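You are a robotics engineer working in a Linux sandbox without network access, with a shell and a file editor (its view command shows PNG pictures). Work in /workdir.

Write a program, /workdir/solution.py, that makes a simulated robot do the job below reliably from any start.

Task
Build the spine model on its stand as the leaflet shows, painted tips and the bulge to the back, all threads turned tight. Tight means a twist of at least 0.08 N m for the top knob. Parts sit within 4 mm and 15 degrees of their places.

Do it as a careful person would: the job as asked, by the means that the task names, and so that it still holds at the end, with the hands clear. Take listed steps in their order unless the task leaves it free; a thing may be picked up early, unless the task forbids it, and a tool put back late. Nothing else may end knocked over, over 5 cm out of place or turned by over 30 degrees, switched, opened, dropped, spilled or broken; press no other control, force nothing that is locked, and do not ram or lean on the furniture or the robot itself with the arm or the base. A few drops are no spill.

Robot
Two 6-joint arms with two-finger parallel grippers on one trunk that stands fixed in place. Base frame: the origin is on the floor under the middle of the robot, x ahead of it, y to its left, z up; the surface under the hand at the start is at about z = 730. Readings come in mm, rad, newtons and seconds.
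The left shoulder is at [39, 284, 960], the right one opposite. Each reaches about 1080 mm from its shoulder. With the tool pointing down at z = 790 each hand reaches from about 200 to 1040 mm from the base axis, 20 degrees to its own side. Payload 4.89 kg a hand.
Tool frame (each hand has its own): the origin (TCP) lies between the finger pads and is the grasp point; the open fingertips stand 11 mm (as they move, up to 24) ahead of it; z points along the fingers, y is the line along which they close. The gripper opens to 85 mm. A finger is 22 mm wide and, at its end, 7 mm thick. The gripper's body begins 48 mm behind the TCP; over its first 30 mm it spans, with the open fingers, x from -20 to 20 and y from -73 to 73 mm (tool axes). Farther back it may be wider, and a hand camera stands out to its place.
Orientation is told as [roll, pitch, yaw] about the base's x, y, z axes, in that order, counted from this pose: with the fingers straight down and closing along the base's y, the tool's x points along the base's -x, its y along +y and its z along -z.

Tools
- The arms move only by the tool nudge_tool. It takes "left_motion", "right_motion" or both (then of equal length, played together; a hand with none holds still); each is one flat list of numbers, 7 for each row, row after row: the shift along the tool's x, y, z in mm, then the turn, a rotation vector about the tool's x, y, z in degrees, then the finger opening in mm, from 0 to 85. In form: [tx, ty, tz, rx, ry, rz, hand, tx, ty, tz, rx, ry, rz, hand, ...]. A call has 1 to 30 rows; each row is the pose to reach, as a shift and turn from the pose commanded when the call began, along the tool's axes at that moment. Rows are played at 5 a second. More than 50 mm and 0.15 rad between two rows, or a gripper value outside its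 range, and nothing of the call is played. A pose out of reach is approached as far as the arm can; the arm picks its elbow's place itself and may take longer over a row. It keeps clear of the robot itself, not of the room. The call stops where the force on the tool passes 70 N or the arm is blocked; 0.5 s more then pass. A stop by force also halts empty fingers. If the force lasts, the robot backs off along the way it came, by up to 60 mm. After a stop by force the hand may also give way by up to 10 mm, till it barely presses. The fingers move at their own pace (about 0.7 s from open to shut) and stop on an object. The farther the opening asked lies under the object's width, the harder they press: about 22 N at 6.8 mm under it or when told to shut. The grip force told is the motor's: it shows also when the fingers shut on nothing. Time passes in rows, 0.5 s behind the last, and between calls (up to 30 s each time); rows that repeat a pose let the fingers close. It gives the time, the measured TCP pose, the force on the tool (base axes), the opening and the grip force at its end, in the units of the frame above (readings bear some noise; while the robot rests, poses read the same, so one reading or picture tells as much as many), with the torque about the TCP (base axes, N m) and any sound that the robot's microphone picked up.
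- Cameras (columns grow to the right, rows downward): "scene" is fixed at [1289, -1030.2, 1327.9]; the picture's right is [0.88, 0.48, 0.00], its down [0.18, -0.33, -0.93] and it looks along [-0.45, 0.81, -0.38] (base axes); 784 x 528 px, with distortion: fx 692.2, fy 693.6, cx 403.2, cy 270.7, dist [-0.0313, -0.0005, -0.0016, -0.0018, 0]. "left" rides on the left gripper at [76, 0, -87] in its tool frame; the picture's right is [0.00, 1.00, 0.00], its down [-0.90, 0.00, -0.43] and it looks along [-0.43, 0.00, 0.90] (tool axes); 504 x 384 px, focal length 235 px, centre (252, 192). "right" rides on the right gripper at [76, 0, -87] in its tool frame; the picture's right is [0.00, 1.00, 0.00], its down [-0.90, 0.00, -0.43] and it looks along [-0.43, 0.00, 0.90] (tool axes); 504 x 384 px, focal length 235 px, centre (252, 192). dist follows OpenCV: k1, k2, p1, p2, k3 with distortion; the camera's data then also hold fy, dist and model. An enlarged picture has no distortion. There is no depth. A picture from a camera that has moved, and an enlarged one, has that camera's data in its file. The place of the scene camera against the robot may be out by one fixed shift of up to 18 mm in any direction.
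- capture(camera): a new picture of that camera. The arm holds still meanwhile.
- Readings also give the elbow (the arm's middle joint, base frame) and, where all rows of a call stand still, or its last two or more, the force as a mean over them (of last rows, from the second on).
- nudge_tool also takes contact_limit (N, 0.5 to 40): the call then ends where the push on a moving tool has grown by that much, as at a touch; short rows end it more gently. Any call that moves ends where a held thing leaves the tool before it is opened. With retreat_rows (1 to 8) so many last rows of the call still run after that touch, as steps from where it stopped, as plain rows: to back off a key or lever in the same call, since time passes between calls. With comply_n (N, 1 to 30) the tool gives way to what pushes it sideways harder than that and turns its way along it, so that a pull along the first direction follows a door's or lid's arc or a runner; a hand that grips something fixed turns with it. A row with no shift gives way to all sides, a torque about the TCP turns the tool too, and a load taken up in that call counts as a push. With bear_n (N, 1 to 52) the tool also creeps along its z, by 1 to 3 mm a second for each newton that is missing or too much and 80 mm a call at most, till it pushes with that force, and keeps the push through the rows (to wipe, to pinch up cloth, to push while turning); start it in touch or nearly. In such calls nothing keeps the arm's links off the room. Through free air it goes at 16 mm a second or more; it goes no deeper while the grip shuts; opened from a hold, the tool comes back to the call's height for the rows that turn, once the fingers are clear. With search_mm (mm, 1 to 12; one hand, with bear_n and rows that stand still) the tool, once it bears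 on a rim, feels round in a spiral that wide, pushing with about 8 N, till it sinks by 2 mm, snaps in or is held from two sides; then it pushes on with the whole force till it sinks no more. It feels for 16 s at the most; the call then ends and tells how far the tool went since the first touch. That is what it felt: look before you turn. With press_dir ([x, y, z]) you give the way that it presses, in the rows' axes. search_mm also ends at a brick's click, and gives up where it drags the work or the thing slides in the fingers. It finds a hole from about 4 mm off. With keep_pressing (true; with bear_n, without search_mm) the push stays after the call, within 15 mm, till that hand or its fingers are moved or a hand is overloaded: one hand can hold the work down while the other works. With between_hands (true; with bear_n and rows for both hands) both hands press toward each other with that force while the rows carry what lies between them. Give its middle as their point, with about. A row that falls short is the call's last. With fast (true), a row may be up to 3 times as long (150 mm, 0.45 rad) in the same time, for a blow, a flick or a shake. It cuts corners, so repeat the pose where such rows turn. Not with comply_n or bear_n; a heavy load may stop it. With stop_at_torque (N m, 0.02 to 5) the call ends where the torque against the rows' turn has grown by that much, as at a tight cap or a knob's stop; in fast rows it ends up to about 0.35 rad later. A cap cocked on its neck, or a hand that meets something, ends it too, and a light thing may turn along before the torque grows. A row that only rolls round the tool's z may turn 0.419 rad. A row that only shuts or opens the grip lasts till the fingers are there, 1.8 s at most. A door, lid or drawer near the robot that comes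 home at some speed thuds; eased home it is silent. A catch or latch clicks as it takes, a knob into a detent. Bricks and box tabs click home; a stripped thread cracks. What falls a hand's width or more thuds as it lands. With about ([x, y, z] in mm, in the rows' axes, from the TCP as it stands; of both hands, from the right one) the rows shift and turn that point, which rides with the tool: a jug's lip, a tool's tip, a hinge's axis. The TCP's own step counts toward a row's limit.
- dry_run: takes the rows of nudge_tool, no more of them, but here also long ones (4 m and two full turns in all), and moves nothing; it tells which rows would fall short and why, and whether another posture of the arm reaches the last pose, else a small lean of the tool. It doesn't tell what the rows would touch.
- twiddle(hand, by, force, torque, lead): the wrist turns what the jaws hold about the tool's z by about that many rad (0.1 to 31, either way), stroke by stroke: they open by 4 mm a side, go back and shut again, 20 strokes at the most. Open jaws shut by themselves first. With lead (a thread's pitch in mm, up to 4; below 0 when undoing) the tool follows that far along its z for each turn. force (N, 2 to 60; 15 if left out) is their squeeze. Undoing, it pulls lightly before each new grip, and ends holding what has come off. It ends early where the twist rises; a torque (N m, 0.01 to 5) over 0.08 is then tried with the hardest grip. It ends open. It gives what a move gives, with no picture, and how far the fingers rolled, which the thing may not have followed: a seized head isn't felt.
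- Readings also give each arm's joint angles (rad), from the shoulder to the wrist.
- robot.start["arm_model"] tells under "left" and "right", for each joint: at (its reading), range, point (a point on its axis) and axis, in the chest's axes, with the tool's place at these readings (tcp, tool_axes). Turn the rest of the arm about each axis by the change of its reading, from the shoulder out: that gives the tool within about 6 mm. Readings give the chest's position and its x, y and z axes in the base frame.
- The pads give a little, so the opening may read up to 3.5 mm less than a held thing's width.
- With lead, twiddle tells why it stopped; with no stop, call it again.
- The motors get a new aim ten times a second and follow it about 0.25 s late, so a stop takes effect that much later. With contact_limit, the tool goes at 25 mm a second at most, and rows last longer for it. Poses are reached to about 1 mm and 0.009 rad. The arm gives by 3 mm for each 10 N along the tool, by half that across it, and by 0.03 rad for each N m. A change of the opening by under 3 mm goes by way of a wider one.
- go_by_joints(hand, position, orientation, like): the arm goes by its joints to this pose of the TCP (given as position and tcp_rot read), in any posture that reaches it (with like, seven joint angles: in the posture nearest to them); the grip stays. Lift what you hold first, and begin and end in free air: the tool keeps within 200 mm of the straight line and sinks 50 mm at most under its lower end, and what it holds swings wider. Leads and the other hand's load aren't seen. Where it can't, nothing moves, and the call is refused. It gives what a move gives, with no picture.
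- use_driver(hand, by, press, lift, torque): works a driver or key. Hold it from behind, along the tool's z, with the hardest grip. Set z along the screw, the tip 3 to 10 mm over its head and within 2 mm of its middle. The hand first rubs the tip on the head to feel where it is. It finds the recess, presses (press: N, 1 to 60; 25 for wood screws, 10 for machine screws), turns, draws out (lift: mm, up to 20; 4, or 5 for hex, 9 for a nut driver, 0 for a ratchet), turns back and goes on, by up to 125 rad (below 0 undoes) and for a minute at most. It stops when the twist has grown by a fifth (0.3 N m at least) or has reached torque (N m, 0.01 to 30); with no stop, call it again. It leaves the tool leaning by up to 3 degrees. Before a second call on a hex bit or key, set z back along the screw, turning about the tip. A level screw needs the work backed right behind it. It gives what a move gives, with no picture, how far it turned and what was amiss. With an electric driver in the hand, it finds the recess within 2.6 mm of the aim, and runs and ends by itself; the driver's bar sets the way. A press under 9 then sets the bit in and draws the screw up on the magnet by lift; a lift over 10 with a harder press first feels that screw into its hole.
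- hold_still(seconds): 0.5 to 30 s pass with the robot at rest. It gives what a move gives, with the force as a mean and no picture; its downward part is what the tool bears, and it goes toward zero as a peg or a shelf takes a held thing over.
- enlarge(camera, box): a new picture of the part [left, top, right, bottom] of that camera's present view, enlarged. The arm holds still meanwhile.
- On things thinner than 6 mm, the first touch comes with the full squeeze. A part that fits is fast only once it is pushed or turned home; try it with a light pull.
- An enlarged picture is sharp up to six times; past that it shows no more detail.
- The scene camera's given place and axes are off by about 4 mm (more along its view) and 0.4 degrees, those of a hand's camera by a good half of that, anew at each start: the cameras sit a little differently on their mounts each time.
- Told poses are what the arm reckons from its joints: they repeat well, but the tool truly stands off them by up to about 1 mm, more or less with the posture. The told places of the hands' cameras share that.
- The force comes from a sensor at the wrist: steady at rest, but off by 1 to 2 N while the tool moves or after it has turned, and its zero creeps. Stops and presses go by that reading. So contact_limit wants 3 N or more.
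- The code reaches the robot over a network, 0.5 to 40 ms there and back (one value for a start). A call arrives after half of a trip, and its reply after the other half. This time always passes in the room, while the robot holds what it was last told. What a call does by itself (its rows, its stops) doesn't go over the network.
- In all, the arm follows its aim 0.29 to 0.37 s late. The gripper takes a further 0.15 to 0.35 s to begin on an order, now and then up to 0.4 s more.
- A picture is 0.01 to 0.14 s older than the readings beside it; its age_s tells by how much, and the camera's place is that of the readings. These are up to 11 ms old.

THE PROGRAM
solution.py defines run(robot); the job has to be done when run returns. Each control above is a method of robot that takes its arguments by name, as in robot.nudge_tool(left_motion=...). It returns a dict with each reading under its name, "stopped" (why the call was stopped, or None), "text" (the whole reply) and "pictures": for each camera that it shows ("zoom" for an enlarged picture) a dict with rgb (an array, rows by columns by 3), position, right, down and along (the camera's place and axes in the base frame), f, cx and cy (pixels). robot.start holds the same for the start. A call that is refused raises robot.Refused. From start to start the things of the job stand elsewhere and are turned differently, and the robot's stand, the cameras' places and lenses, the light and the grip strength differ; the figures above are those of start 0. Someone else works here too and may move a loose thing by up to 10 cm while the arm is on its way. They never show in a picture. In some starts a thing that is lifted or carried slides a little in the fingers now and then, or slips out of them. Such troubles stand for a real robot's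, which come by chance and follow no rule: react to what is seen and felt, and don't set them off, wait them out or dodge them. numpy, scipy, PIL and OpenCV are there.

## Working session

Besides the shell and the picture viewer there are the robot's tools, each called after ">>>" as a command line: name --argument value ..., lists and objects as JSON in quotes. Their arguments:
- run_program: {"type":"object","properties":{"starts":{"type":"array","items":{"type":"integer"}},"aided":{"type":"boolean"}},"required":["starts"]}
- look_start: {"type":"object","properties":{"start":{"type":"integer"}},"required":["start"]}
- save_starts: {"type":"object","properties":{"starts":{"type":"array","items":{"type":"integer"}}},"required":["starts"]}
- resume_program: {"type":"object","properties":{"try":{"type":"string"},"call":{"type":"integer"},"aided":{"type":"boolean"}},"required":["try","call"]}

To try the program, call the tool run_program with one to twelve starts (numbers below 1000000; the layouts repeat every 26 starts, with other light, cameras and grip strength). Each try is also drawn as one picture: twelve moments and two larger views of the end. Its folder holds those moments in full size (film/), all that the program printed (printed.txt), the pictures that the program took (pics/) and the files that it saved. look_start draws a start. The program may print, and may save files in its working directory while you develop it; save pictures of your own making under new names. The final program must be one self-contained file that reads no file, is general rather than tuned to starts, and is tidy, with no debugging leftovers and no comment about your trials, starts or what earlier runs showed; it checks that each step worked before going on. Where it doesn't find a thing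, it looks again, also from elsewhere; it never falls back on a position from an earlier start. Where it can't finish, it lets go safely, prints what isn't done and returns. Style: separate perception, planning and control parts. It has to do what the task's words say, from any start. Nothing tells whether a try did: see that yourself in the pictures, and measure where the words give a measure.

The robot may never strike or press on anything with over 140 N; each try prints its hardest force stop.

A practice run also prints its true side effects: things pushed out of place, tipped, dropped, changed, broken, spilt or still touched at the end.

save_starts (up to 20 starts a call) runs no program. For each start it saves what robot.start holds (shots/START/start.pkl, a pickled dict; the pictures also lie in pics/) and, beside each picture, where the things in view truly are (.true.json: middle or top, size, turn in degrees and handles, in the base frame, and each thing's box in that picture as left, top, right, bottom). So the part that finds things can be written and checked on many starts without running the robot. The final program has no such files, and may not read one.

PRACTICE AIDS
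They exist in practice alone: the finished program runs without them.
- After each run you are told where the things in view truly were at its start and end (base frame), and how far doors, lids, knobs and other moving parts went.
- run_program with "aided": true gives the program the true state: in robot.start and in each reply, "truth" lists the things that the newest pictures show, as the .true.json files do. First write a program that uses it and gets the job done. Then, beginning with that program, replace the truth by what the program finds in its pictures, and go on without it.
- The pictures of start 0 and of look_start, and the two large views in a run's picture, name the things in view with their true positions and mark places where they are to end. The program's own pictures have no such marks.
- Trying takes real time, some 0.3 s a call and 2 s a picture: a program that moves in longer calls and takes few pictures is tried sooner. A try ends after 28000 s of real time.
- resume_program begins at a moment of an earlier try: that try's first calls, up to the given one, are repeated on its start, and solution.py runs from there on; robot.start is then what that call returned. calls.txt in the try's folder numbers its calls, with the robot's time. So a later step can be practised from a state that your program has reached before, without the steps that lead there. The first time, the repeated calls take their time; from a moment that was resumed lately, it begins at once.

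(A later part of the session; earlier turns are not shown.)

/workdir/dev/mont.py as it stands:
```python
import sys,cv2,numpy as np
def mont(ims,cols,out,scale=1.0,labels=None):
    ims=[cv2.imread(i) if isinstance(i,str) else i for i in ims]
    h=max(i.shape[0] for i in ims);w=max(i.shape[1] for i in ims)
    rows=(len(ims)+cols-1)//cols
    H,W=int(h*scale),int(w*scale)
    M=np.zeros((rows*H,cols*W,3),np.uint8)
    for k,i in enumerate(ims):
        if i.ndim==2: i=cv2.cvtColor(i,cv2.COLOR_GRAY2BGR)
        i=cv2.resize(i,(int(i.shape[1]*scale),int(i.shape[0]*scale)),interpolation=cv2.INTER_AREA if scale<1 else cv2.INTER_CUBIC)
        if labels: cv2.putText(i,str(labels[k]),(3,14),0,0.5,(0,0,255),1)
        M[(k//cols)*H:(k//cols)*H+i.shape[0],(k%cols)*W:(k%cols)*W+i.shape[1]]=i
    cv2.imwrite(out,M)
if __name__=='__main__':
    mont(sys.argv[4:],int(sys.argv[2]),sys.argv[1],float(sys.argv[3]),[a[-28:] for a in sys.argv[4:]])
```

```bash
cd /workdir && ls -R runs | head -70; cut -c1-1500 runs/003_start4/printed.txt; cat runs/003_start4/calls.txt; python3 dev/mont.py view/a.png 2 1 $(ls runs/003_start4/pics/*zoom*.png | head -8)
```

```text
runs:
003_start4

runs/003_start4:
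calls.txt
film
film.png
pics
printed.txt
solution.py

runs/003_start4/film:
00_0s.png
01_0s.png
02_0s.png
03_0s.png
04_0s.png
05_0s.png
06_2s.png
07_2s.png
08_2s.png
09_2s.png
10_2s.png
11_2s.png

runs/003_start4/pics:
000_left.json
000_left.png
000_right.json
000_right.png
000_scene.json
000_scene.png
001_zoom.json
001_zoom.png
002_zoom.json
002_zoom.png
003_zoom.json
003_zoom.png
004_zoom.json
004_zoom.png
005_zoom.json
005_zoom.png
006_zoom.json
006_zoom.png
007_zoom.json
007_zoom.png
010_zoom.json
010_zoom.png
011_zoom.json
011_zoom.png
012_right.json
012_right.png
/workdir/runs/003_start4 ['Refused', 'start']
[{'name': 'large disc', 'centre': [746.0, -149.0, 735.0], 'size': [45.0, 32.0, 10.0], 'yaw': -88.0, 'tilt': 0, 'foot_top_z': [730.0, 740.0]}, {'name': 'red marked vertebra', 'centre': [596.0, 111.0, 745.0], 'size': [84.0, 81.0, 29.0], 'yaw': -133.0, 'tilt': 0, 'foot_top_z': [730.0, 759.0]}, {'name': 'bulging disc', 'centre': [952.0, -138.0, 735.0], 'size': [45.0, 38.0, 10.0], 'yaw': 146.0, 'tilt': 0, 'foot_top_z': [730.0, 740.0]}, {'name': 'orange marked vertebra', 'centre': [472.0, 160.0, 745.0], 'size': [80.0, 81.0, 29.0], 'yaw': -40.0, 'tilt': 0, 'foot_top_z': [730.0, 759.0]}, {'name': 'large disc', 'centre': [721.0, -233.0, 735.0], 'size': [45.0, 32.0, 10.0], 'yaw': 165.0, 'tilt': 0, 'foot_top_z': [730.0, 740.0]}, {'name': 'yellow marked vertebra', 'centre': [601.0, -71.0, 744.0], 'size': [86.0, 80.0, 29.0], 'yaw': -31.0, 'tilt': 0, 'foot_top_z': [730.0, 759.0]}, {'name': 'large disc', 'centre': [843.0, -74.0, 735.0], 'size': [45.0, 32.0, 10.0], 'yaw': 174.0, 'tilt': 0, 'foot_top_z': [730.0, 740.0]}, {'name': 'green marked vertebra', 'centre': [715.0, 415.0, 744.0], 'size': [76.0, 79.0, 27.0], 'yaw': -34.0, 'tilt': 0, 'foot_top_z': [730.0, 757.0]}, {'name':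 'large disc', 'centre': [905.0, -45.0, 735.0], 'size': [45.0, 32.0, 10.0], 'yaw': -64.0, 'tilt': 0, 'foot_top_z': [730.0, 740.0]}, {'name': 'teal marked vertebra', 'centre': [678.0, 183.0, 743.0], 'size': [70.0, 78.0, 25.0], 'yaw': -128.0, 'tilt': 0, 'foot_top_z': [730.0, 755.0]}, {'name': 'small disc', 'centre': [824.
0.8169963359832764 1.63 times; it has an f, cx and cy of its own {'position': array([1064.6, -782.4, 1181.1]), 'right': array([0.9199, 0.3922, 0.    ]), 'down': array([ 0.1399, -0.3281, -0.9342]), 'along': array([-0.3664,  0.8594, -0.3567]), 'f': 1126.4, 'cx': 119.1, 'cy': 247.2, 'age_s': 0.021, 'rgb': (527, 784, 3)}
0.6189804077148438 1.76 times; it has an f, cx and cy of its own {'position': array([1064.6, -782.4, 1181.1]), 'right': array([0.9199, 0.3922, 0.    ]), 'down': array([ 0.1399, -0.3281, -0.9342]), 'along': array([-0.3664,  0.8594, -0.3567]), 'f': 1215.6, 'cx': 353.3, 'cy': 317.2, 'age_s': 0.038, 'rgb': (527, 784, 3)}
0.5722968578338623 13.14 times; it has an f, cx and cy of its own {'position': array([1064.6, -782.4, 1181.1]), 'right': array([0.9199, 0.3922, 0.    ]), 'down': array([ 0.1399, -0.3281, -0.9342]), 'along': array([-0.3664,  0.8594, -0.3567]), 'f': 9095.3, 'cx': 104.2, 'cy': 2306.8, 'age_s': 0.045, 'rgb': (527, 784, 3)}
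0.5936434268951416 4.39 times; it has an f, cx and cy of its own {'position': array([1064.6, -782.4, 1181.1]), 'right': array([0.9199, 0.3922, 0.    ]), 'down': array([ 0.1399, -0.3281, -0.9342]), 'along': array([-0.3664,  0.8594, -0.3567]), 'f': 3036.0, 'cx': 273.7, 'cy': 24.9, 'age_s': 0.028, 'rgb': (527, 784, 3)}
0.5324115753173828 4.05 times; it has an f, cx and cy of its own {'position': array([1064.6, -782.4, 1181.1]), 'right': array([0.9199, 0.3922, 0.    ]), 'down': array([ 0.1399, -0.3281, -0.9342]), 'along': array([-0.3664,  0.8594, -0.3567]), 'f': 2803.5, 'cx': 790.2, 'cy': 83.7, 'age_s': 0.044, 'rgb': (527, 784, 3)}
0.5049543380737305 4.88 times; it has an f, cx and cy of its own {'position': array([1064.6, -782.4, 1181.1]), 'right': array([0.9199, 0.3922, 0.    ]), 'down': array([ 0.1399, -0.3281, -0.9342]), 'along': array([-0.3664,  0.8594, -0.3567]), 'f': 3381.2, 'cx': 603.2, 'cy': -466.8, 'age_s': 0.041, 'rgb': (527, 784, 3)}
0.5710997581481934 6.47 times; it has an f, cx and cy of its own {'position': array([1064.6, -782.4, 1181.1]), 'right': array([0.9199, 0.3922, 0.    ]), 'down': array([ 0.1399, -0.3281, -0.9342]), 'along': array([-0.3664,  0.8594, -0.3567]), 'f': 4479.5, 'cx': -369.0, 'cy': -803.5, 'age_s': 0.024, 'rgb': (527, 784, 3)}
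0.49938249588012695 {'stopped': None, 'text': "t: 1.4\nleft_position: [653.7, 301.0, 1012.3]\nleft_tcp_rot: [0.0, 0.0, 0.0]\nleft_force: [-0.5, 0.3, 0.2]\nleft_moment: [-0.06, -0.07, 0.01]\nleft_gripper_width: 85.3\nleft_grip_force: 0.0\nleft_joint angles: [-0.024, 0.276, 0.0, 1.592, 1.868, 1.571, -0.026]\nleft_elbow: [176.0, 415.9, 1369.1]\nright_position: [693.6, -356.8, 1039.1]\nright_tcp_rot: [0.0, -0.002, -0.002]\nright_force: [-0.4, 0.1, 0.1]\nright_moment: [0.01, -0.04, -0.02]\nright_gripper_width: 85.3\nright_grip_force: 0.0\nright_joint angles: [-0.113, 0.333, 0.0, 1.445, 1.78, 1.571, -0.112]\nright_elbow: [198.9, -429.0, 1361.9]\nright joints allow a turn about the tool's z of: [3.142, -2.793]\nchest position: [-0.0, 0.1, 960.0]\nchest axes: [[1.0, 0.0, 0.0], [0.0, 1.0, 0.0], [0.0, 0.0, 1.0]]", 't': 1.4, 'left_position': [653.7, 301.0, 1012.3], 'left_tcp_rot': [0.0, 0.0, 0.0], 'left_force': [-0.5, 0.3, 0.2], 'left_moment': [-0.06, -0.07, 0.01], 'left_gripper_width': 85.3, 'left_grip_force': 0.0, 'left_joint angles': [-0.024, 0.276, 0.0, 1.592, 1.868, 1.571, -0.026], 'left_elbow': [176.0, 415.9, 1369.1], 'right_position': [693.6, -356.8, 1039.1], 'right_tcp_rot': [0.0, -0.002, -0.002], 'right_force': [-0.4, 0.1, 0.1], 'right_moment': [0.01, -0.04, -0.02], 'right_gripper_width': 85.3, 'right_grip_force': 0.0, 'right_joint angles': [-0.113, 0.333, 0.0, 1.445, 1.78, 1.571, -0.112], 'right_elbow': [198.9, -429.0, 1361.9], "right joints allow a turn about the tool's z of"
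{'stopped': None, 'text': 'right hand would fall short: row 2, 3 (row 2: joint 3 at its end (1 is at the shoulder); short by 292.0 mm and 0.0 rad; no clear posture reaches the last pose from here)', 'right hand would fall short': 'row 2, 3 (row 2: joint 3 at its end (1 is at the shoulder); short by 292.0 mm and 0.0 rad; no clear posture reaches the last pose from here)', 'truth': [{'name': 'large disc', 'centre': [746.0, -149.0, 735.0], 'size': [45.0, 32.0, 10.0], 'yaw': -88.0, 'tilt': 0, 'foot_top_z': [730.0, 740.0]}, {'name': 'red marked vertebra', 'centre': [596.0, 111.0, 745.0], 'size': [84.0, 81.0, 29.0], 'yaw': -133.0, 'tilt': 0, 'foot_top_z': [730.0, 759.0]}, {'name': 'bulging disc', 'centre': [952.0, -138.0, 735.0], 'size': [45.0, 38.0, 10.0], 'yaw': 146.0, 'tilt': 0, 'foot_top_z': [730.0, 740.0]}, {'name': 'orange marked vertebra', 'centre': [472.0, 160.0, 745.0], 'size': [80.0, 81.0, 29.0], 'yaw': -40.0, 'tilt': 0, 'foot_top_z': [730.0, 759.0]}, {'name': 'large disc', 'centre': [721.0, -233.0, 735.0], 'size': [45.0, 32.0, 10.0], 'yaw': 165.0, 'tilt': 0, 'foot_top_z': [730.0, 740.0]}, {'name': 'yellow marked vertebra', 'centre': [601.0, -71.0, 744.0], 'size': [86.0, 80.0, 29.0], 'yaw': -31.0, 'tilt': 0, 'foot_top_z': [730.0, 759.0]}, {'name': 'large disc', 'centre': [843.0, -74.0, 735.0], 'size': [45.0, 32.0, 10.0], 'yaw': 174.0, 'tilt': 0, 'foot_top_z': [730.0, 740.0]}, {'name': 'green marked vertebra', 'centre': [715.0, 415.0, 744.0], 'size': [76.0, 79.0, 27.0], 'y
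3.84 times; it has an f, cx and cy of its own {'position': array([ 617.9, -355.9, 1126.6]), 'right': array([ 1.9e-03,  1.0e+00, -1.0e-04]), 'down': array([ 0.9022, -0.0017,  0.4314]), 'along': array([ 4.314e-01, -9.000e-04, -9.022e-01]), 'f': 900.9, 'cx': -85.9, 'cy': 353.3, 'age_s': 0.023, 'rgb': (384, 504, 3)}
1.00 times; it has an f, cx and cy of its own {'position': array([ 617.9, -355.9, 1126.7]), 'right': array([ 1.9e-03,  1.0e+00, -1.0e-04]), 'down': array([ 0.9022, -0.0017,  0.4313]), 'along': array([ 4.313e-01, -9.000e-04, -9.022e-01]), 'f': 234.6, 'cx': 252.0, 'cy': 192.0, 'age_s': 0.029, 'rgb': (384, 504, 3)}
taken {'position': array([ 617.9, -355.9, 1126.7]), 'right': array([ 1.9e-03,  1.0e+00, -1.0e-04]), 'down': array([ 0.9022, -0.0017,  0.4313]), 'along': array([ 4.313e-01, -9.000e-04, -9.022e-01]), 'f': 234.6, 'cx': 252.0, 'cy': 192.0, 'age_s': 0.036, 'rgb': (384, 504, 3)}
1 0.0 s enlarge
2 0.1 s enlarge
3 0.1 s enlarge
4 0.2 s enlarge
5 0.2 s enlarge
6 0.3 s enlarge
7 0.3 s enlarge
8 1.4 s nudge_tool
9 1.5 s dry_run
10 1.5 s enlarge
11 1.5 s enlarge
12 1.6 s capture
```

View /workdir/view/a.png

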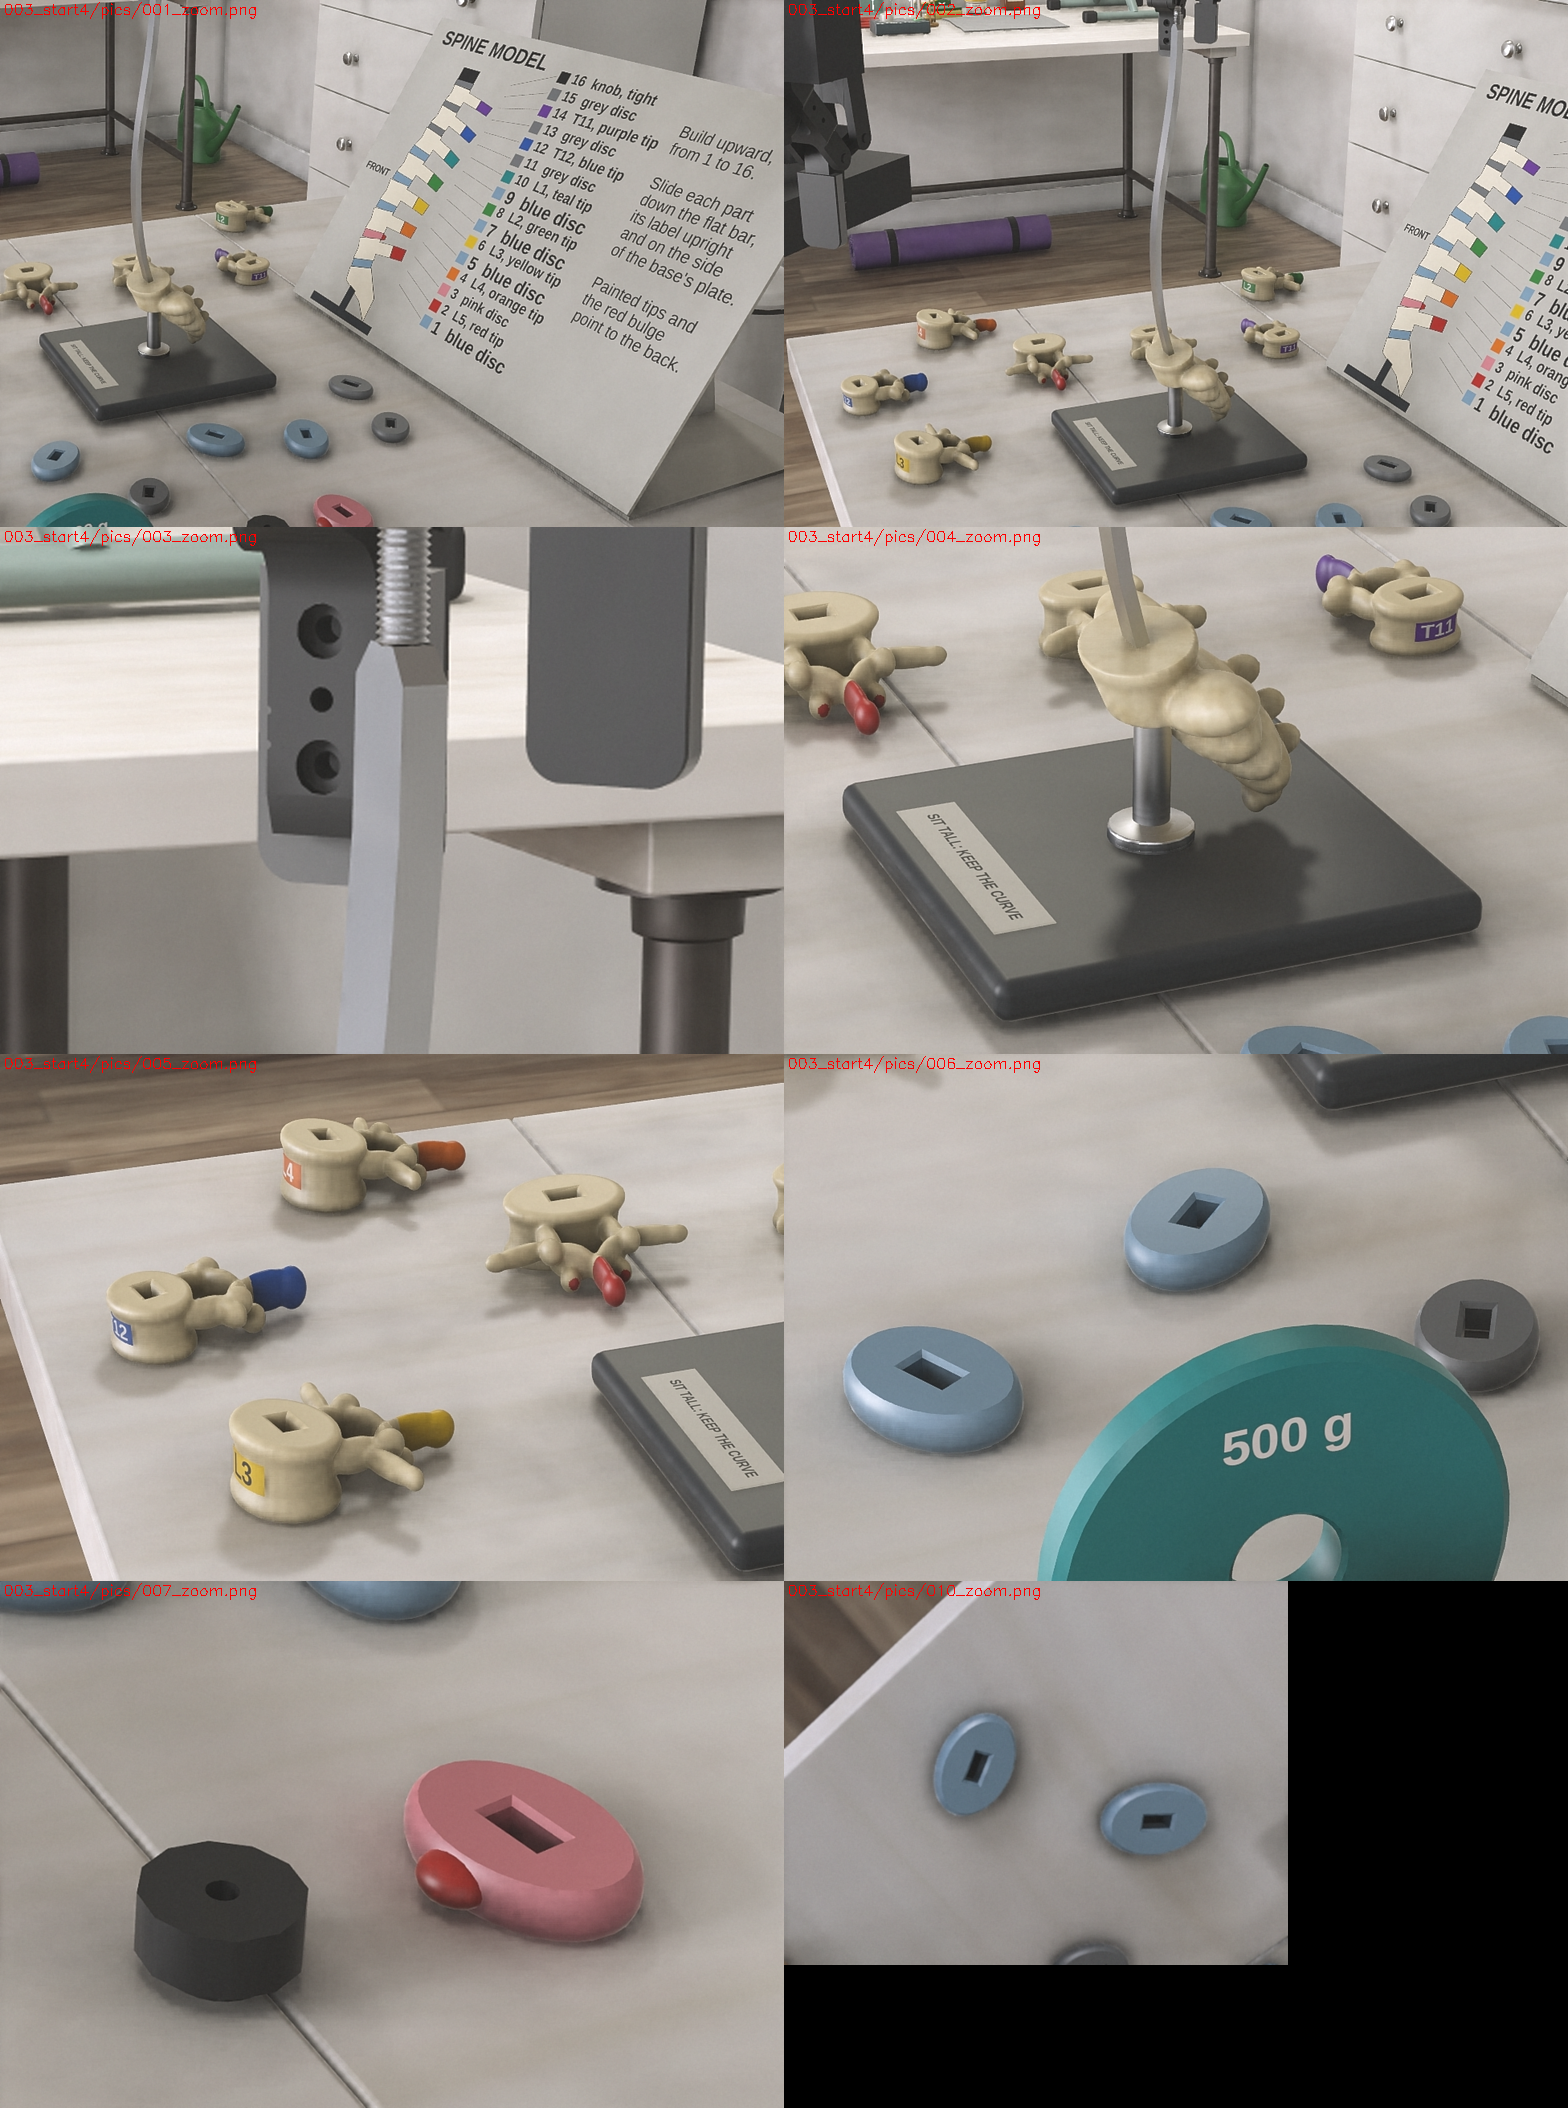

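View /workdir/runs/003_start4/film.png

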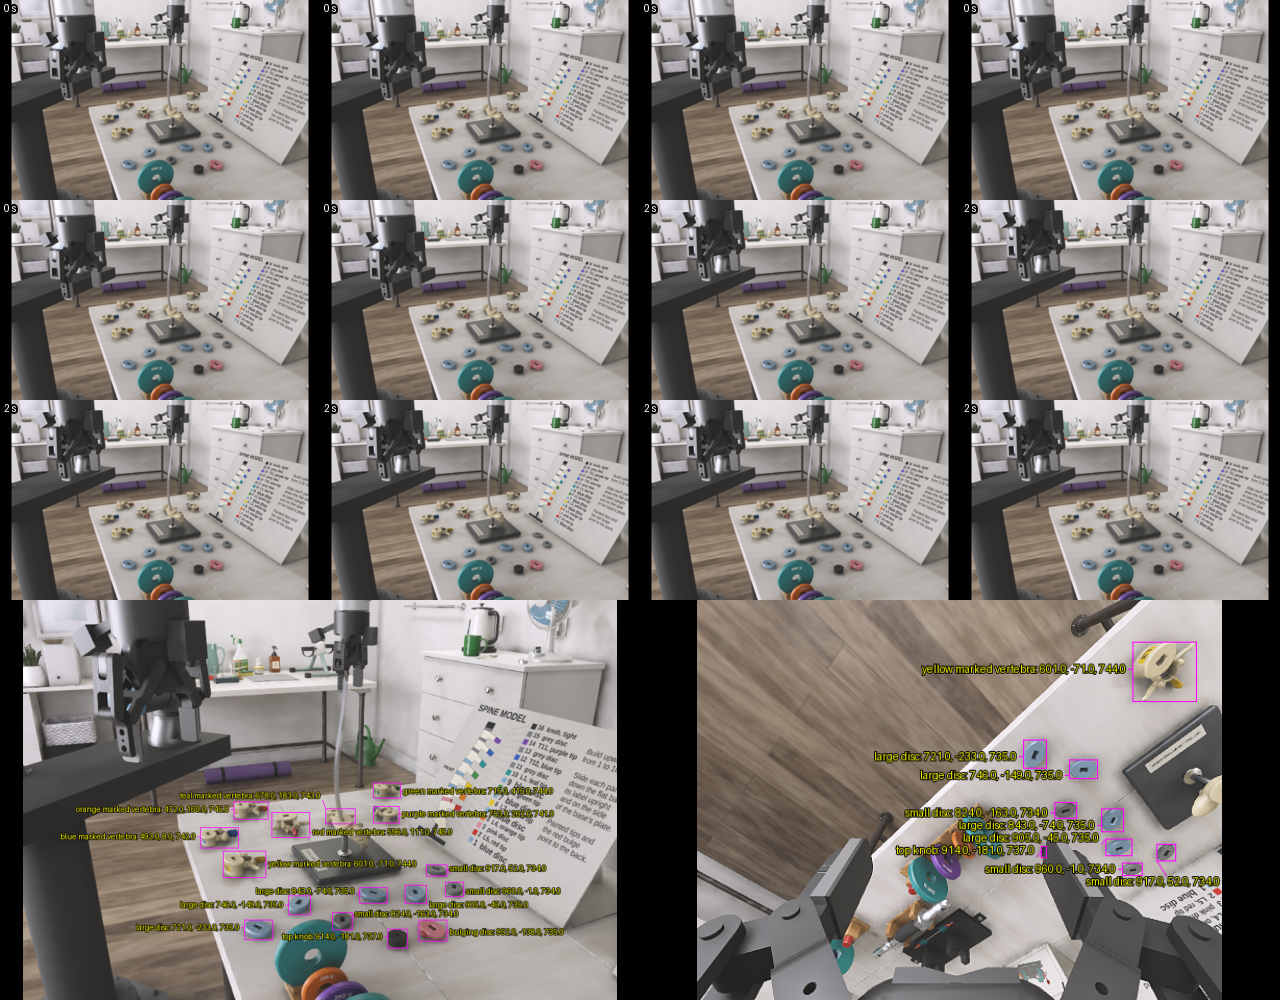

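```bash
cd /workdir && cat > dev/lib.py <<'E'
import numpy as np, cv2, json, pickle
from scipy.spatial.transform import Rotation as Rot
DOWN=np.diag([-1.,1,-1])
def unit(v): v=np.asarray(v,float); return v/np.linalg.norm(v)
def rotv(v): return Rot.from_rotvec(v).as_matrix()
def Rz(a): return rotv([0,0,a])
def Ry(a): return rotv([0,a,0])
def Rx(a): return rotv([a,0,0])
def T(R,p):
    M=np.eye(4);M[:3,:3]=R;M[:3,3]=p;return M
inv=np.linalg.inv
rad=np.radians; deg=np.degrees
def tool(az,tilt,flip=False):
    """tool pointing toward azimuth az (deg), tilted from down by tilt; camera below unless flip"""
    R=Rz(rad(az))@Ry(-rad(tilt))@DOWN
    return R@Rz(np.pi) if flip else R
class Cam:
    def __init__(s,d,rgb=None):
        if isinstance(d,str):
            rgb=cv2.imread(d+'.png')[:,:,::-1].copy(); d=json.load(open(d+'.json'))
        s.rgb=d.get('rgb',rgb); s.p=np.array(d['position'],float)
        s.R=np.array([d['right'],d['down'],d['along']],float).T
        s.f=d['f'];s.c=np.array([d['cx'],d['cy']])-0.5
    def ray(s,uv):
        uv=np.asarray(uv,float); d=np.concatenate([(uv-s.c)/s.f,np.ones(uv.shape[:-1]+(1,))],-1)@s.R.T
        return d/np.linalg.norm(d,axis=-1,keepdims=True)
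    def proj(s,P):
        q=(np.asarray(P,float)-s.p)@s.R; return q[...,:2]/q[...,2:]*s.f+s.c
    def plane(s,uv,p0,n=(0,0,1)):
        if np.isscalar(p0): p0=[0,0,p0]
        d=s.ray(uv);n=np.array(n,float); return s.p+d*(((np.array(p0)-s.p)@n)/(d@n))[...,None]
def ik(side,M,flip=False):
    s=1 if side=='right' else -1
    m=np.array([1,s,1.]); p=M[:3,3]*m-[60,-420,960]; z=M[:3,2]*m; x=M[:3,0]*m
    W=p-242*z; r=np.hypot(W[0],W[1])
    if r<140: return None
    q1=np.arctan2(W[1],W[0])-np.arcsin(134/r)
    u=np.array([np.cos(q1),np.sin(q1),0]);v=np.array([-u[1],u[0],0])
    w=unit(np.cross(z,v))*(-1 if flip else 1)
    q5=np.arctan2(np.cross(v,z)@-w,v@z)
    A=W-100*w; a,b=A@u,A[2]; D=np.hypot(a,b)
    c=(D*D-425**2-392**2)/(2*425*392)
    if abs(c)>1: return None
    q3=np.arccos(c); q2=np.arctan2(a,b)-np.arctan2(392*np.sin(q3),425+392*c)
    phi=np.arctan2(w@u,w[2]); q4=(q2+q3+np.pi/2-phi+1.3)%(2*np.pi)-1.3
    q6=np.arctan2(np.cross(-w,x)@z,-w@x)
    return np.array([q1,q2,0,q3,q4,q5,q6])
class Bot:
    def __init__(s,robot):
        s.r=robot; s.last=robot.start; s.grip={h:min(85,robot.start[h+'_gripper_width']) for h in('left','right')}
        s.cmd={h:s.pose(h) for h in('left','right')}; s.log=[]
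    def pose(s,h):
        return T(Rot.from_euler('xyz',s.last[h+'_tcp_rot']).as_matrix()@DOWN,s.last[h+'_position'])
    def force(s,h): return np.array(s.last[h+'_force'])
    def note(s,r):
        if 'left_position' in r: s.last=r
        return r
    def rows(s,h,Ms,grip=None,**kw):
        if grip is not None: s.grip[h]=grip
        for i in range(0,len(Ms),30):
            I=inv(s.cmd[h]); rows=[]
            for M in Ms[i:i+30]:
                D=I@M; rows+=list(D[:3,3])+list(deg(Rot.from_matrix(D[:3,:3]).as_rotvec()))+[s.grip[h]]
            r=s.note(s.r.nudge_tool(**{h+'_motion':[float(a) for a in rows]},**kw))
            s.cmd[h]=M
            if r['stopped']:
                print('STOP',r['stopped']); s.cmd[h]=s.pose(h); break
        return r
    def move(s,h,*Ms,grip=None,step=40,ang=0.13,hold=0,**kw):
        A=s.cmd[h]; out=[]
        for B in Ms:
            rv=Rot.from_matrix(A[:3,:3].T@B[:3,:3]).as_rotvec(); d=B[:3,3]-A[:3,3]
            n=max(1,int(np.ceil(max(np.linalg.norm(d)/step,np.linalg.norm(rv)/ang))))
            out+=[T(A[:3,:3]@rotv(rv*k/n),A[:3,3]+d*k/n) for k in range(1,n+1)]; A=B
        return s.rows(h,out+[A]*hold,grip,**kw)
    def err(s,h):
        P=s.pose(h);C=s.cmd[h]
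        return np.round(P[:3,3]-C[:3,3],1),np.round(deg(Rot.from_matrix(P[:3,:3]@C[:3,:3].T).as_rotvec()),2)
    def say(s,h,tag=''):
        print(tag,'t',s.last['t'],'p',s.last[h+'_position'],'err',*s.err(h),'F',s.last[h+'_force'],'M',s.last[h+'_moment'],'w',s.last[h+'_gripper_width'],s.last[h+'_grip_force'],[ (k,v) for k,v in s.last.items() if 'sound' in k or 'heard' in k])
    def cam(s,h):
        if h=='scene': return Cam(s.r.start['pictures']['scene'])
        c=Cam(s.r.start['pictures'][h]) if h in s.r.start['pictures'] else None
        M=s.pose(h)@T(np.array([[0,1,0],[-.902,0,-.431],[-.431,0,.902]]).T,[76,0,-87])
        return Cam(dict(position=M[:3,3],right=M[:3,0],down=M[:3,1],along=M[:3,2],f=234.6,cx=252,cy=192))
    def snap(s,h):
        r=s.r.capture(camera=h); s.log.append((h,s.pose(h) if h!='scene' else None)); return Cam(r['pictures'][h])
    def zoom(s,h,P,radius):
        c=s.cam(h); uv=c.proj(P); k=c.f*radius/((np.array(P)-c.p)@c.R[:,2])
        W,H=(784,528) if h=='scene' else (504,384)
        box=[max(0,uv[0]-k),max(0,uv[1]-k),min(W,uv[0]+k),min(H,uv[1]+k)]
        r=s.r.enlarge(camera=h,box=[int(round(b)) for b in box]); s.log.append((h,s.pose(h) if h!='scene' else None))
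        return Cam(r['pictures']['zoom'])
E
python3 - <<'E'
import sys; sys.path.insert(0,'dev')
from lib import *
np.set_printoptions(precision=3,suppress=True)
S=pickle.load(open('shots/4/start.pkl','rb'))
for h in('left','right'):
    M=T(Rot.from_euler('xyz',S[h+'_tcp_rot']).as_matrix()@DOWN,S[h+'_position'])
    print(ik(h,M),S[h+'_joint angles'])
c=Cam('runs/003_start4/pics/004_zoom')
print(c.plane([[367,300],[62,255],[222,458],[697,368]],744))
sizes={}
for s in range(28):
    for t in json.load(open(f'shots/{s}/pics/000_scene.true.json'))['things']:
        sizes.setdefault(t['name'],set()).add(tuple(t['size']))
    S=pickle.load(open(f'shots/{s}/start.pkl','rb'))
    if s%4==0 or s>25:
      for h in('left','right'):
        M=T(Rot.from_euler('xyz',S[h+'_tcp_rot']).as_matrix()@DOWN,S[h+'_position'])
        c=Cam(S['pictures'][h]); D=inv(M)@T(c.R,c.p); print(s,h,D[:3,3],D[:3,2],D[:3,0])
print(sizes)
E
```

```text
[-0.025  0.276  0.     1.592  1.868  1.571 -0.025] [-0.026, 0.276, 0.0, 1.592, 1.868, 1.571, -0.026]
[-0.113  0.356  0.     1.518  1.877  1.571 -0.111] [-0.113, 0.358, 0.0, 1.517, 1.876, 1.571, -0.112]
[[742.566  50.937 744.   ]
 [635.565  42.618 744.   ]
 [741.821 -63.659 744.   ]
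 [854.612  46.579 744.   ]]
0 left [ 75.5     0.148 -88.001] [-0.432  0.     0.902] [-0.001  1.    -0.001]
0 right [ 74.976   0.376 -87.15 ] [-0.433 -0.     0.902] [-0.001  1.    -0.001]
4 left [ 76.3   0.4 -88. ] [-0.43  -0.001  0.903] [-0.001  1.     0.   ]
4 right [ 75.826   0.748 -87.652] [-0.429 -0.     0.903] [0. 1. 0.]
8 left [ 76.3   0.1 -87.3] [-0.431 -0.     0.902] [0.001 1.    0.001]
8 right [ 76.3   0.6 -87.3] [-0.43   0.001  0.903] [ 0.     1.    -0.001]
12 left [ 75.1   0.  -87.8] [-0.43  -0.     0.903] [-0.001  1.    -0.   ]
12 right [ 75.026  -1.074 -87.248] [-0.429  0.001  0.903] [-0.001  1.    -0.001]
16 left [ 75.9  -0.7 -87.8] [-0.43   0.     0.903] [0.002 1.    0.001]
16 right [ 76.4  -0.4 -87.2] [-0.429 -0.     0.903] [0.002 1.    0.001]
20 left [ 76.101   0.248 -87.6  ] [-0.43   0.     0.903] [-0.001  1.    -0.001]
20 right [ 75.876   0.823 -87.347] [-0.43  -0.     0.903] [0. 1. 0.]
24 left [ 75.699  -0.551 -87.8  ] [-0.431  0.001  0.902] [ 0.002  1.    -0.001]
24 right [ 76.   -1.3 -87.5] [-0.431  0.     0.902] [0.001 1.    0.   ]
26 left [ 75.4  -0.4 -87.8] [-0.431 -0.001  0.902] [-0.     1.     0.001]
26 right [ 76.   -0.8 -87.4] [-0.431  0.     0.902] [ 0.  1. -0.]
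27 left [ 75.4  -0.3 -87.9] [-0.43  -0.001  0.903] [-0.001  1.     0.   ]
27 right [ 75.598  -1.251 -87.3  ] [-0.43  -0.001  0.903] [0.    1.    0.001]
{'large disc': {(45.0, 32.0, 10.0)}, 'red marked vertebra': {(84.0, 81.0, 29.0)}, 'bulging disc': {(45.0, 38.0, 10.0)}, 'orange marked vertebra': {(80.0, 81.0, 29.0)}, 'yellow marked vertebra': {(86.0, 80.0, 29.0)}, 'green marked vertebra': {(76.0, 79.0, 27.0)}, 'teal marked vertebra': {(70.0, 78.0, 25.0)}, 'small disc': {(37.0, 28.0, 8.0)}, 'blue marked vertebra': {(52.0, 77.0, 24.0)}, 'purple marked vertebra': {(52.0, 76.0, 22.0)}, 'top knob': {(28.0, 28.0, 15.0)}}
```

```bash
cd /workdir && cat > solution.py <<'E'
import sys; sys.path.insert(0,'/workdir/dev')
from lib import *
def at_cam(R,c): return T(R,np.array(c)-R@[76,0,-87])
def run(robot):
    b=Bot(robot)
    b.move('right',T(tool(-135+180,0),[640,-340,850]),grip=40)
    P=b.pose('right')[:3,3]
    b.zoom('scene',P+[0,0,110],150); b.zoom('scene',P+[0,0,30],65); b.say('right')
    b.move('right',T(tool(-45,0),[640,-340,850]),grip=40)
    b.zoom('scene',P+[0,0,110],150); b.zoom('scene',P+[0,0,30],65); b.say('right')
    S=np.array([745,45,0.]); L=unit([-1,1,0]); B=unit([1,1,0])
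    b.move('left',at_cam(tool(-45,70),S+L*260+[0,0,1050])); b.say('left'); print(b.last['left_joint angles'])
    b.snap('left')
    for z in (1080,1010,940): b.zoom('left',S+[0,0,z],45)
    b.move('left',at_cam(tool(-45,70),S+L*260+[0,0,900])); b.say('left')
    b.snap('left')
    for z in (940,870,810): b.zoom('left',S+[0,0,z],45)
    b.move('right',at_cam(tool(45,70),S-B*260+[0,0,1050]),grip=85); b.say('right')
    b.snap('right')
    for z in (1080,1010,940): b.zoom('right',S+[0,0,z],45)
    pickle.dump(b.log,open('log.pkl','wb'))
E
```

```text
(no output)
```

>>> run_program --starts '[4]'

```text
start 4: the program ran to its end; ended at 14 s after 21 calls; force stops 0; side effects: none; picture: runs/004_start4/film.png
truly, at the start (base frame, mm): large disc middle [746.0, -149.0, 735.0], turned -88.0 degrees; red marked vertebra middle [596.0, 111.0, 745.0], turned -133.0 degrees; bulging disc middle [952.0, -138.0, 735.0], turned 146.0 degrees; orange marked vertebra middle [472.0, 160.0, 745.0], turned -40.0 degrees; large disc middle [721.0, -233.0, 735.0], turned 165.0 degrees; yellow marked vertebra middle [601.0, -71.0, 744.0], turned -31.0 degrees; large disc middle [843.0, -74.0, 735.0], turned 174.0 degrees; green marked vertebra middle [715.0, 415.0, 744.0], turned -34.0 degrees; large disc middle [905.0, -45.0, 735.0], turned -64.0 degrees; teal marked vertebra middle [678.0, 183.0, 743.0], turned -128.0 degrees; small disc middle [824.0, -163.0, 734.0], turned 107.0 degrees; blue marked vertebra middle [493.0, 8.0, 742.0], turned -34.0 degrees; small disc middle [960.0, -1.0, 734.0], turned 100.0 degrees; purple marked vertebra middle [753.0, 262.0, 741.0], turned 56.0 degrees; small disc middle [917.0, 52.0, 734.0], turned -13.0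 degrees; top knob middle [914.0, -181.0, 737.0], turned -4.0 degrees
truly, at the end (base frame, mm): large disc middle [746.0, -149.0, 735.0], turned -88.0 degrees; red marked vertebra middle [596.0, 111.0, 745.0], turned -133.0 degrees; bulging disc middle [952.0, -138.0, 735.0], turned 146.0 degrees; orange marked vertebra middle [472.0, 160.0, 745.0], turned -40.0 degrees; large disc middle [721.0, -233.0, 735.0], turned 165.0 degrees; yellow marked vertebra middle [601.0, -71.0, 744.0], turned -31.0 degrees; large disc middle [843.0, -74.0, 735.0], turned 174.0 degrees; green marked vertebra middle [715.0, 415.0, 744.0], turned -34.0 degrees; large disc middle [905.0, -45.0, 735.0], turned -64.0 degrees; teal marked vertebra middle [678.0, 183.0, 743.0], turned -128.0 degrees; small disc middle [824.0, -163.0, 734.0], turned 107.0 degrees; blue marked vertebra middle [493.0, 8.0, 742.0], turned -34.0 degrees; small disc middle [960.0, -1.0, 734.0], turned 100.0 degrees; purple marked vertebra middle [753.0, 262.0, 741.0], turned 56.0 degrees; small disc middle [917.0, 52.0, 734.0], turned -13.0 degrees; top knob middle [914.0, -181.0, 737.0], turned -4.0 degrees
 t 2.1 p [639.3, -340.0, 850.6] err [-0.7  0.   0.6] [ 0.24 -0.08  0.09] F [0.7, -0.3, -0.8] M [0.11, 0.11, 0.06] w 40.3 0.1 []
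 t 5.5 p [639.7, -339.8, 850.3] err [-0.3  0.2  0.3] [ 0.08 -0.08  0.19] F [-0.8, 0.7, 1.7] M [-0.15, -0.1, -0.07] w 40.3 0.0 []
 t 8.6 p [636.8, 152.6, 1091.5] err [-0.5 -0.1 -0.2] [ 0.25  0.05 -0.12] F [0.4, 0.9, 1.0] M [0.04, 0.18, -0.02] w 85.3 0.1 []
[-0.066, 0.22, 0.0, 2.173, 3.456, 0.787, -0.379]
 t 10.2 p [637.3, 153.3, 941.9] err [-0.   0.6  0.2] [ 0.04 -0.07 -0.11] F [-0.2, 0.0, 1.5] M [0.15, 0.22, 0.14] w 85.3 0.0 []
 t 14.1 p [636.7, -62.6, 1091.7] err [-0.6  0.1  0. ] [-0.05  0.25  0.18] F [-0.9, 4.0, -4.2] M [0.29, -0.38, -0.41] w 85.3 0.1 []
```

```bash
cd /workdir && ls runs/004_start4/pics/*.png | xargs -n1 basename | tr '\n' ' '; python3 dev/mont.py view/a.png 2 1 $(ls runs/004_start4/pics/*.png | sed -n 4,7p); python3 dev/mont.py view/b.png 4 0.9 $(ls runs/004_start4/pics/*.png | sed -n 8,19p)
```

```text
000_left.png 000_right.png 000_scene.png 002_zoom.png 003_zoom.png 006_zoom.png 007_zoom.png 009_left.png 010_zoom.png 011_zoom.png 012_zoom.png 014_left.png 015_zoom.png 016_zoom.png 017_zoom.png 020_right.png 021_zoom.png 022_zoom.png 023_zoom.png 
```

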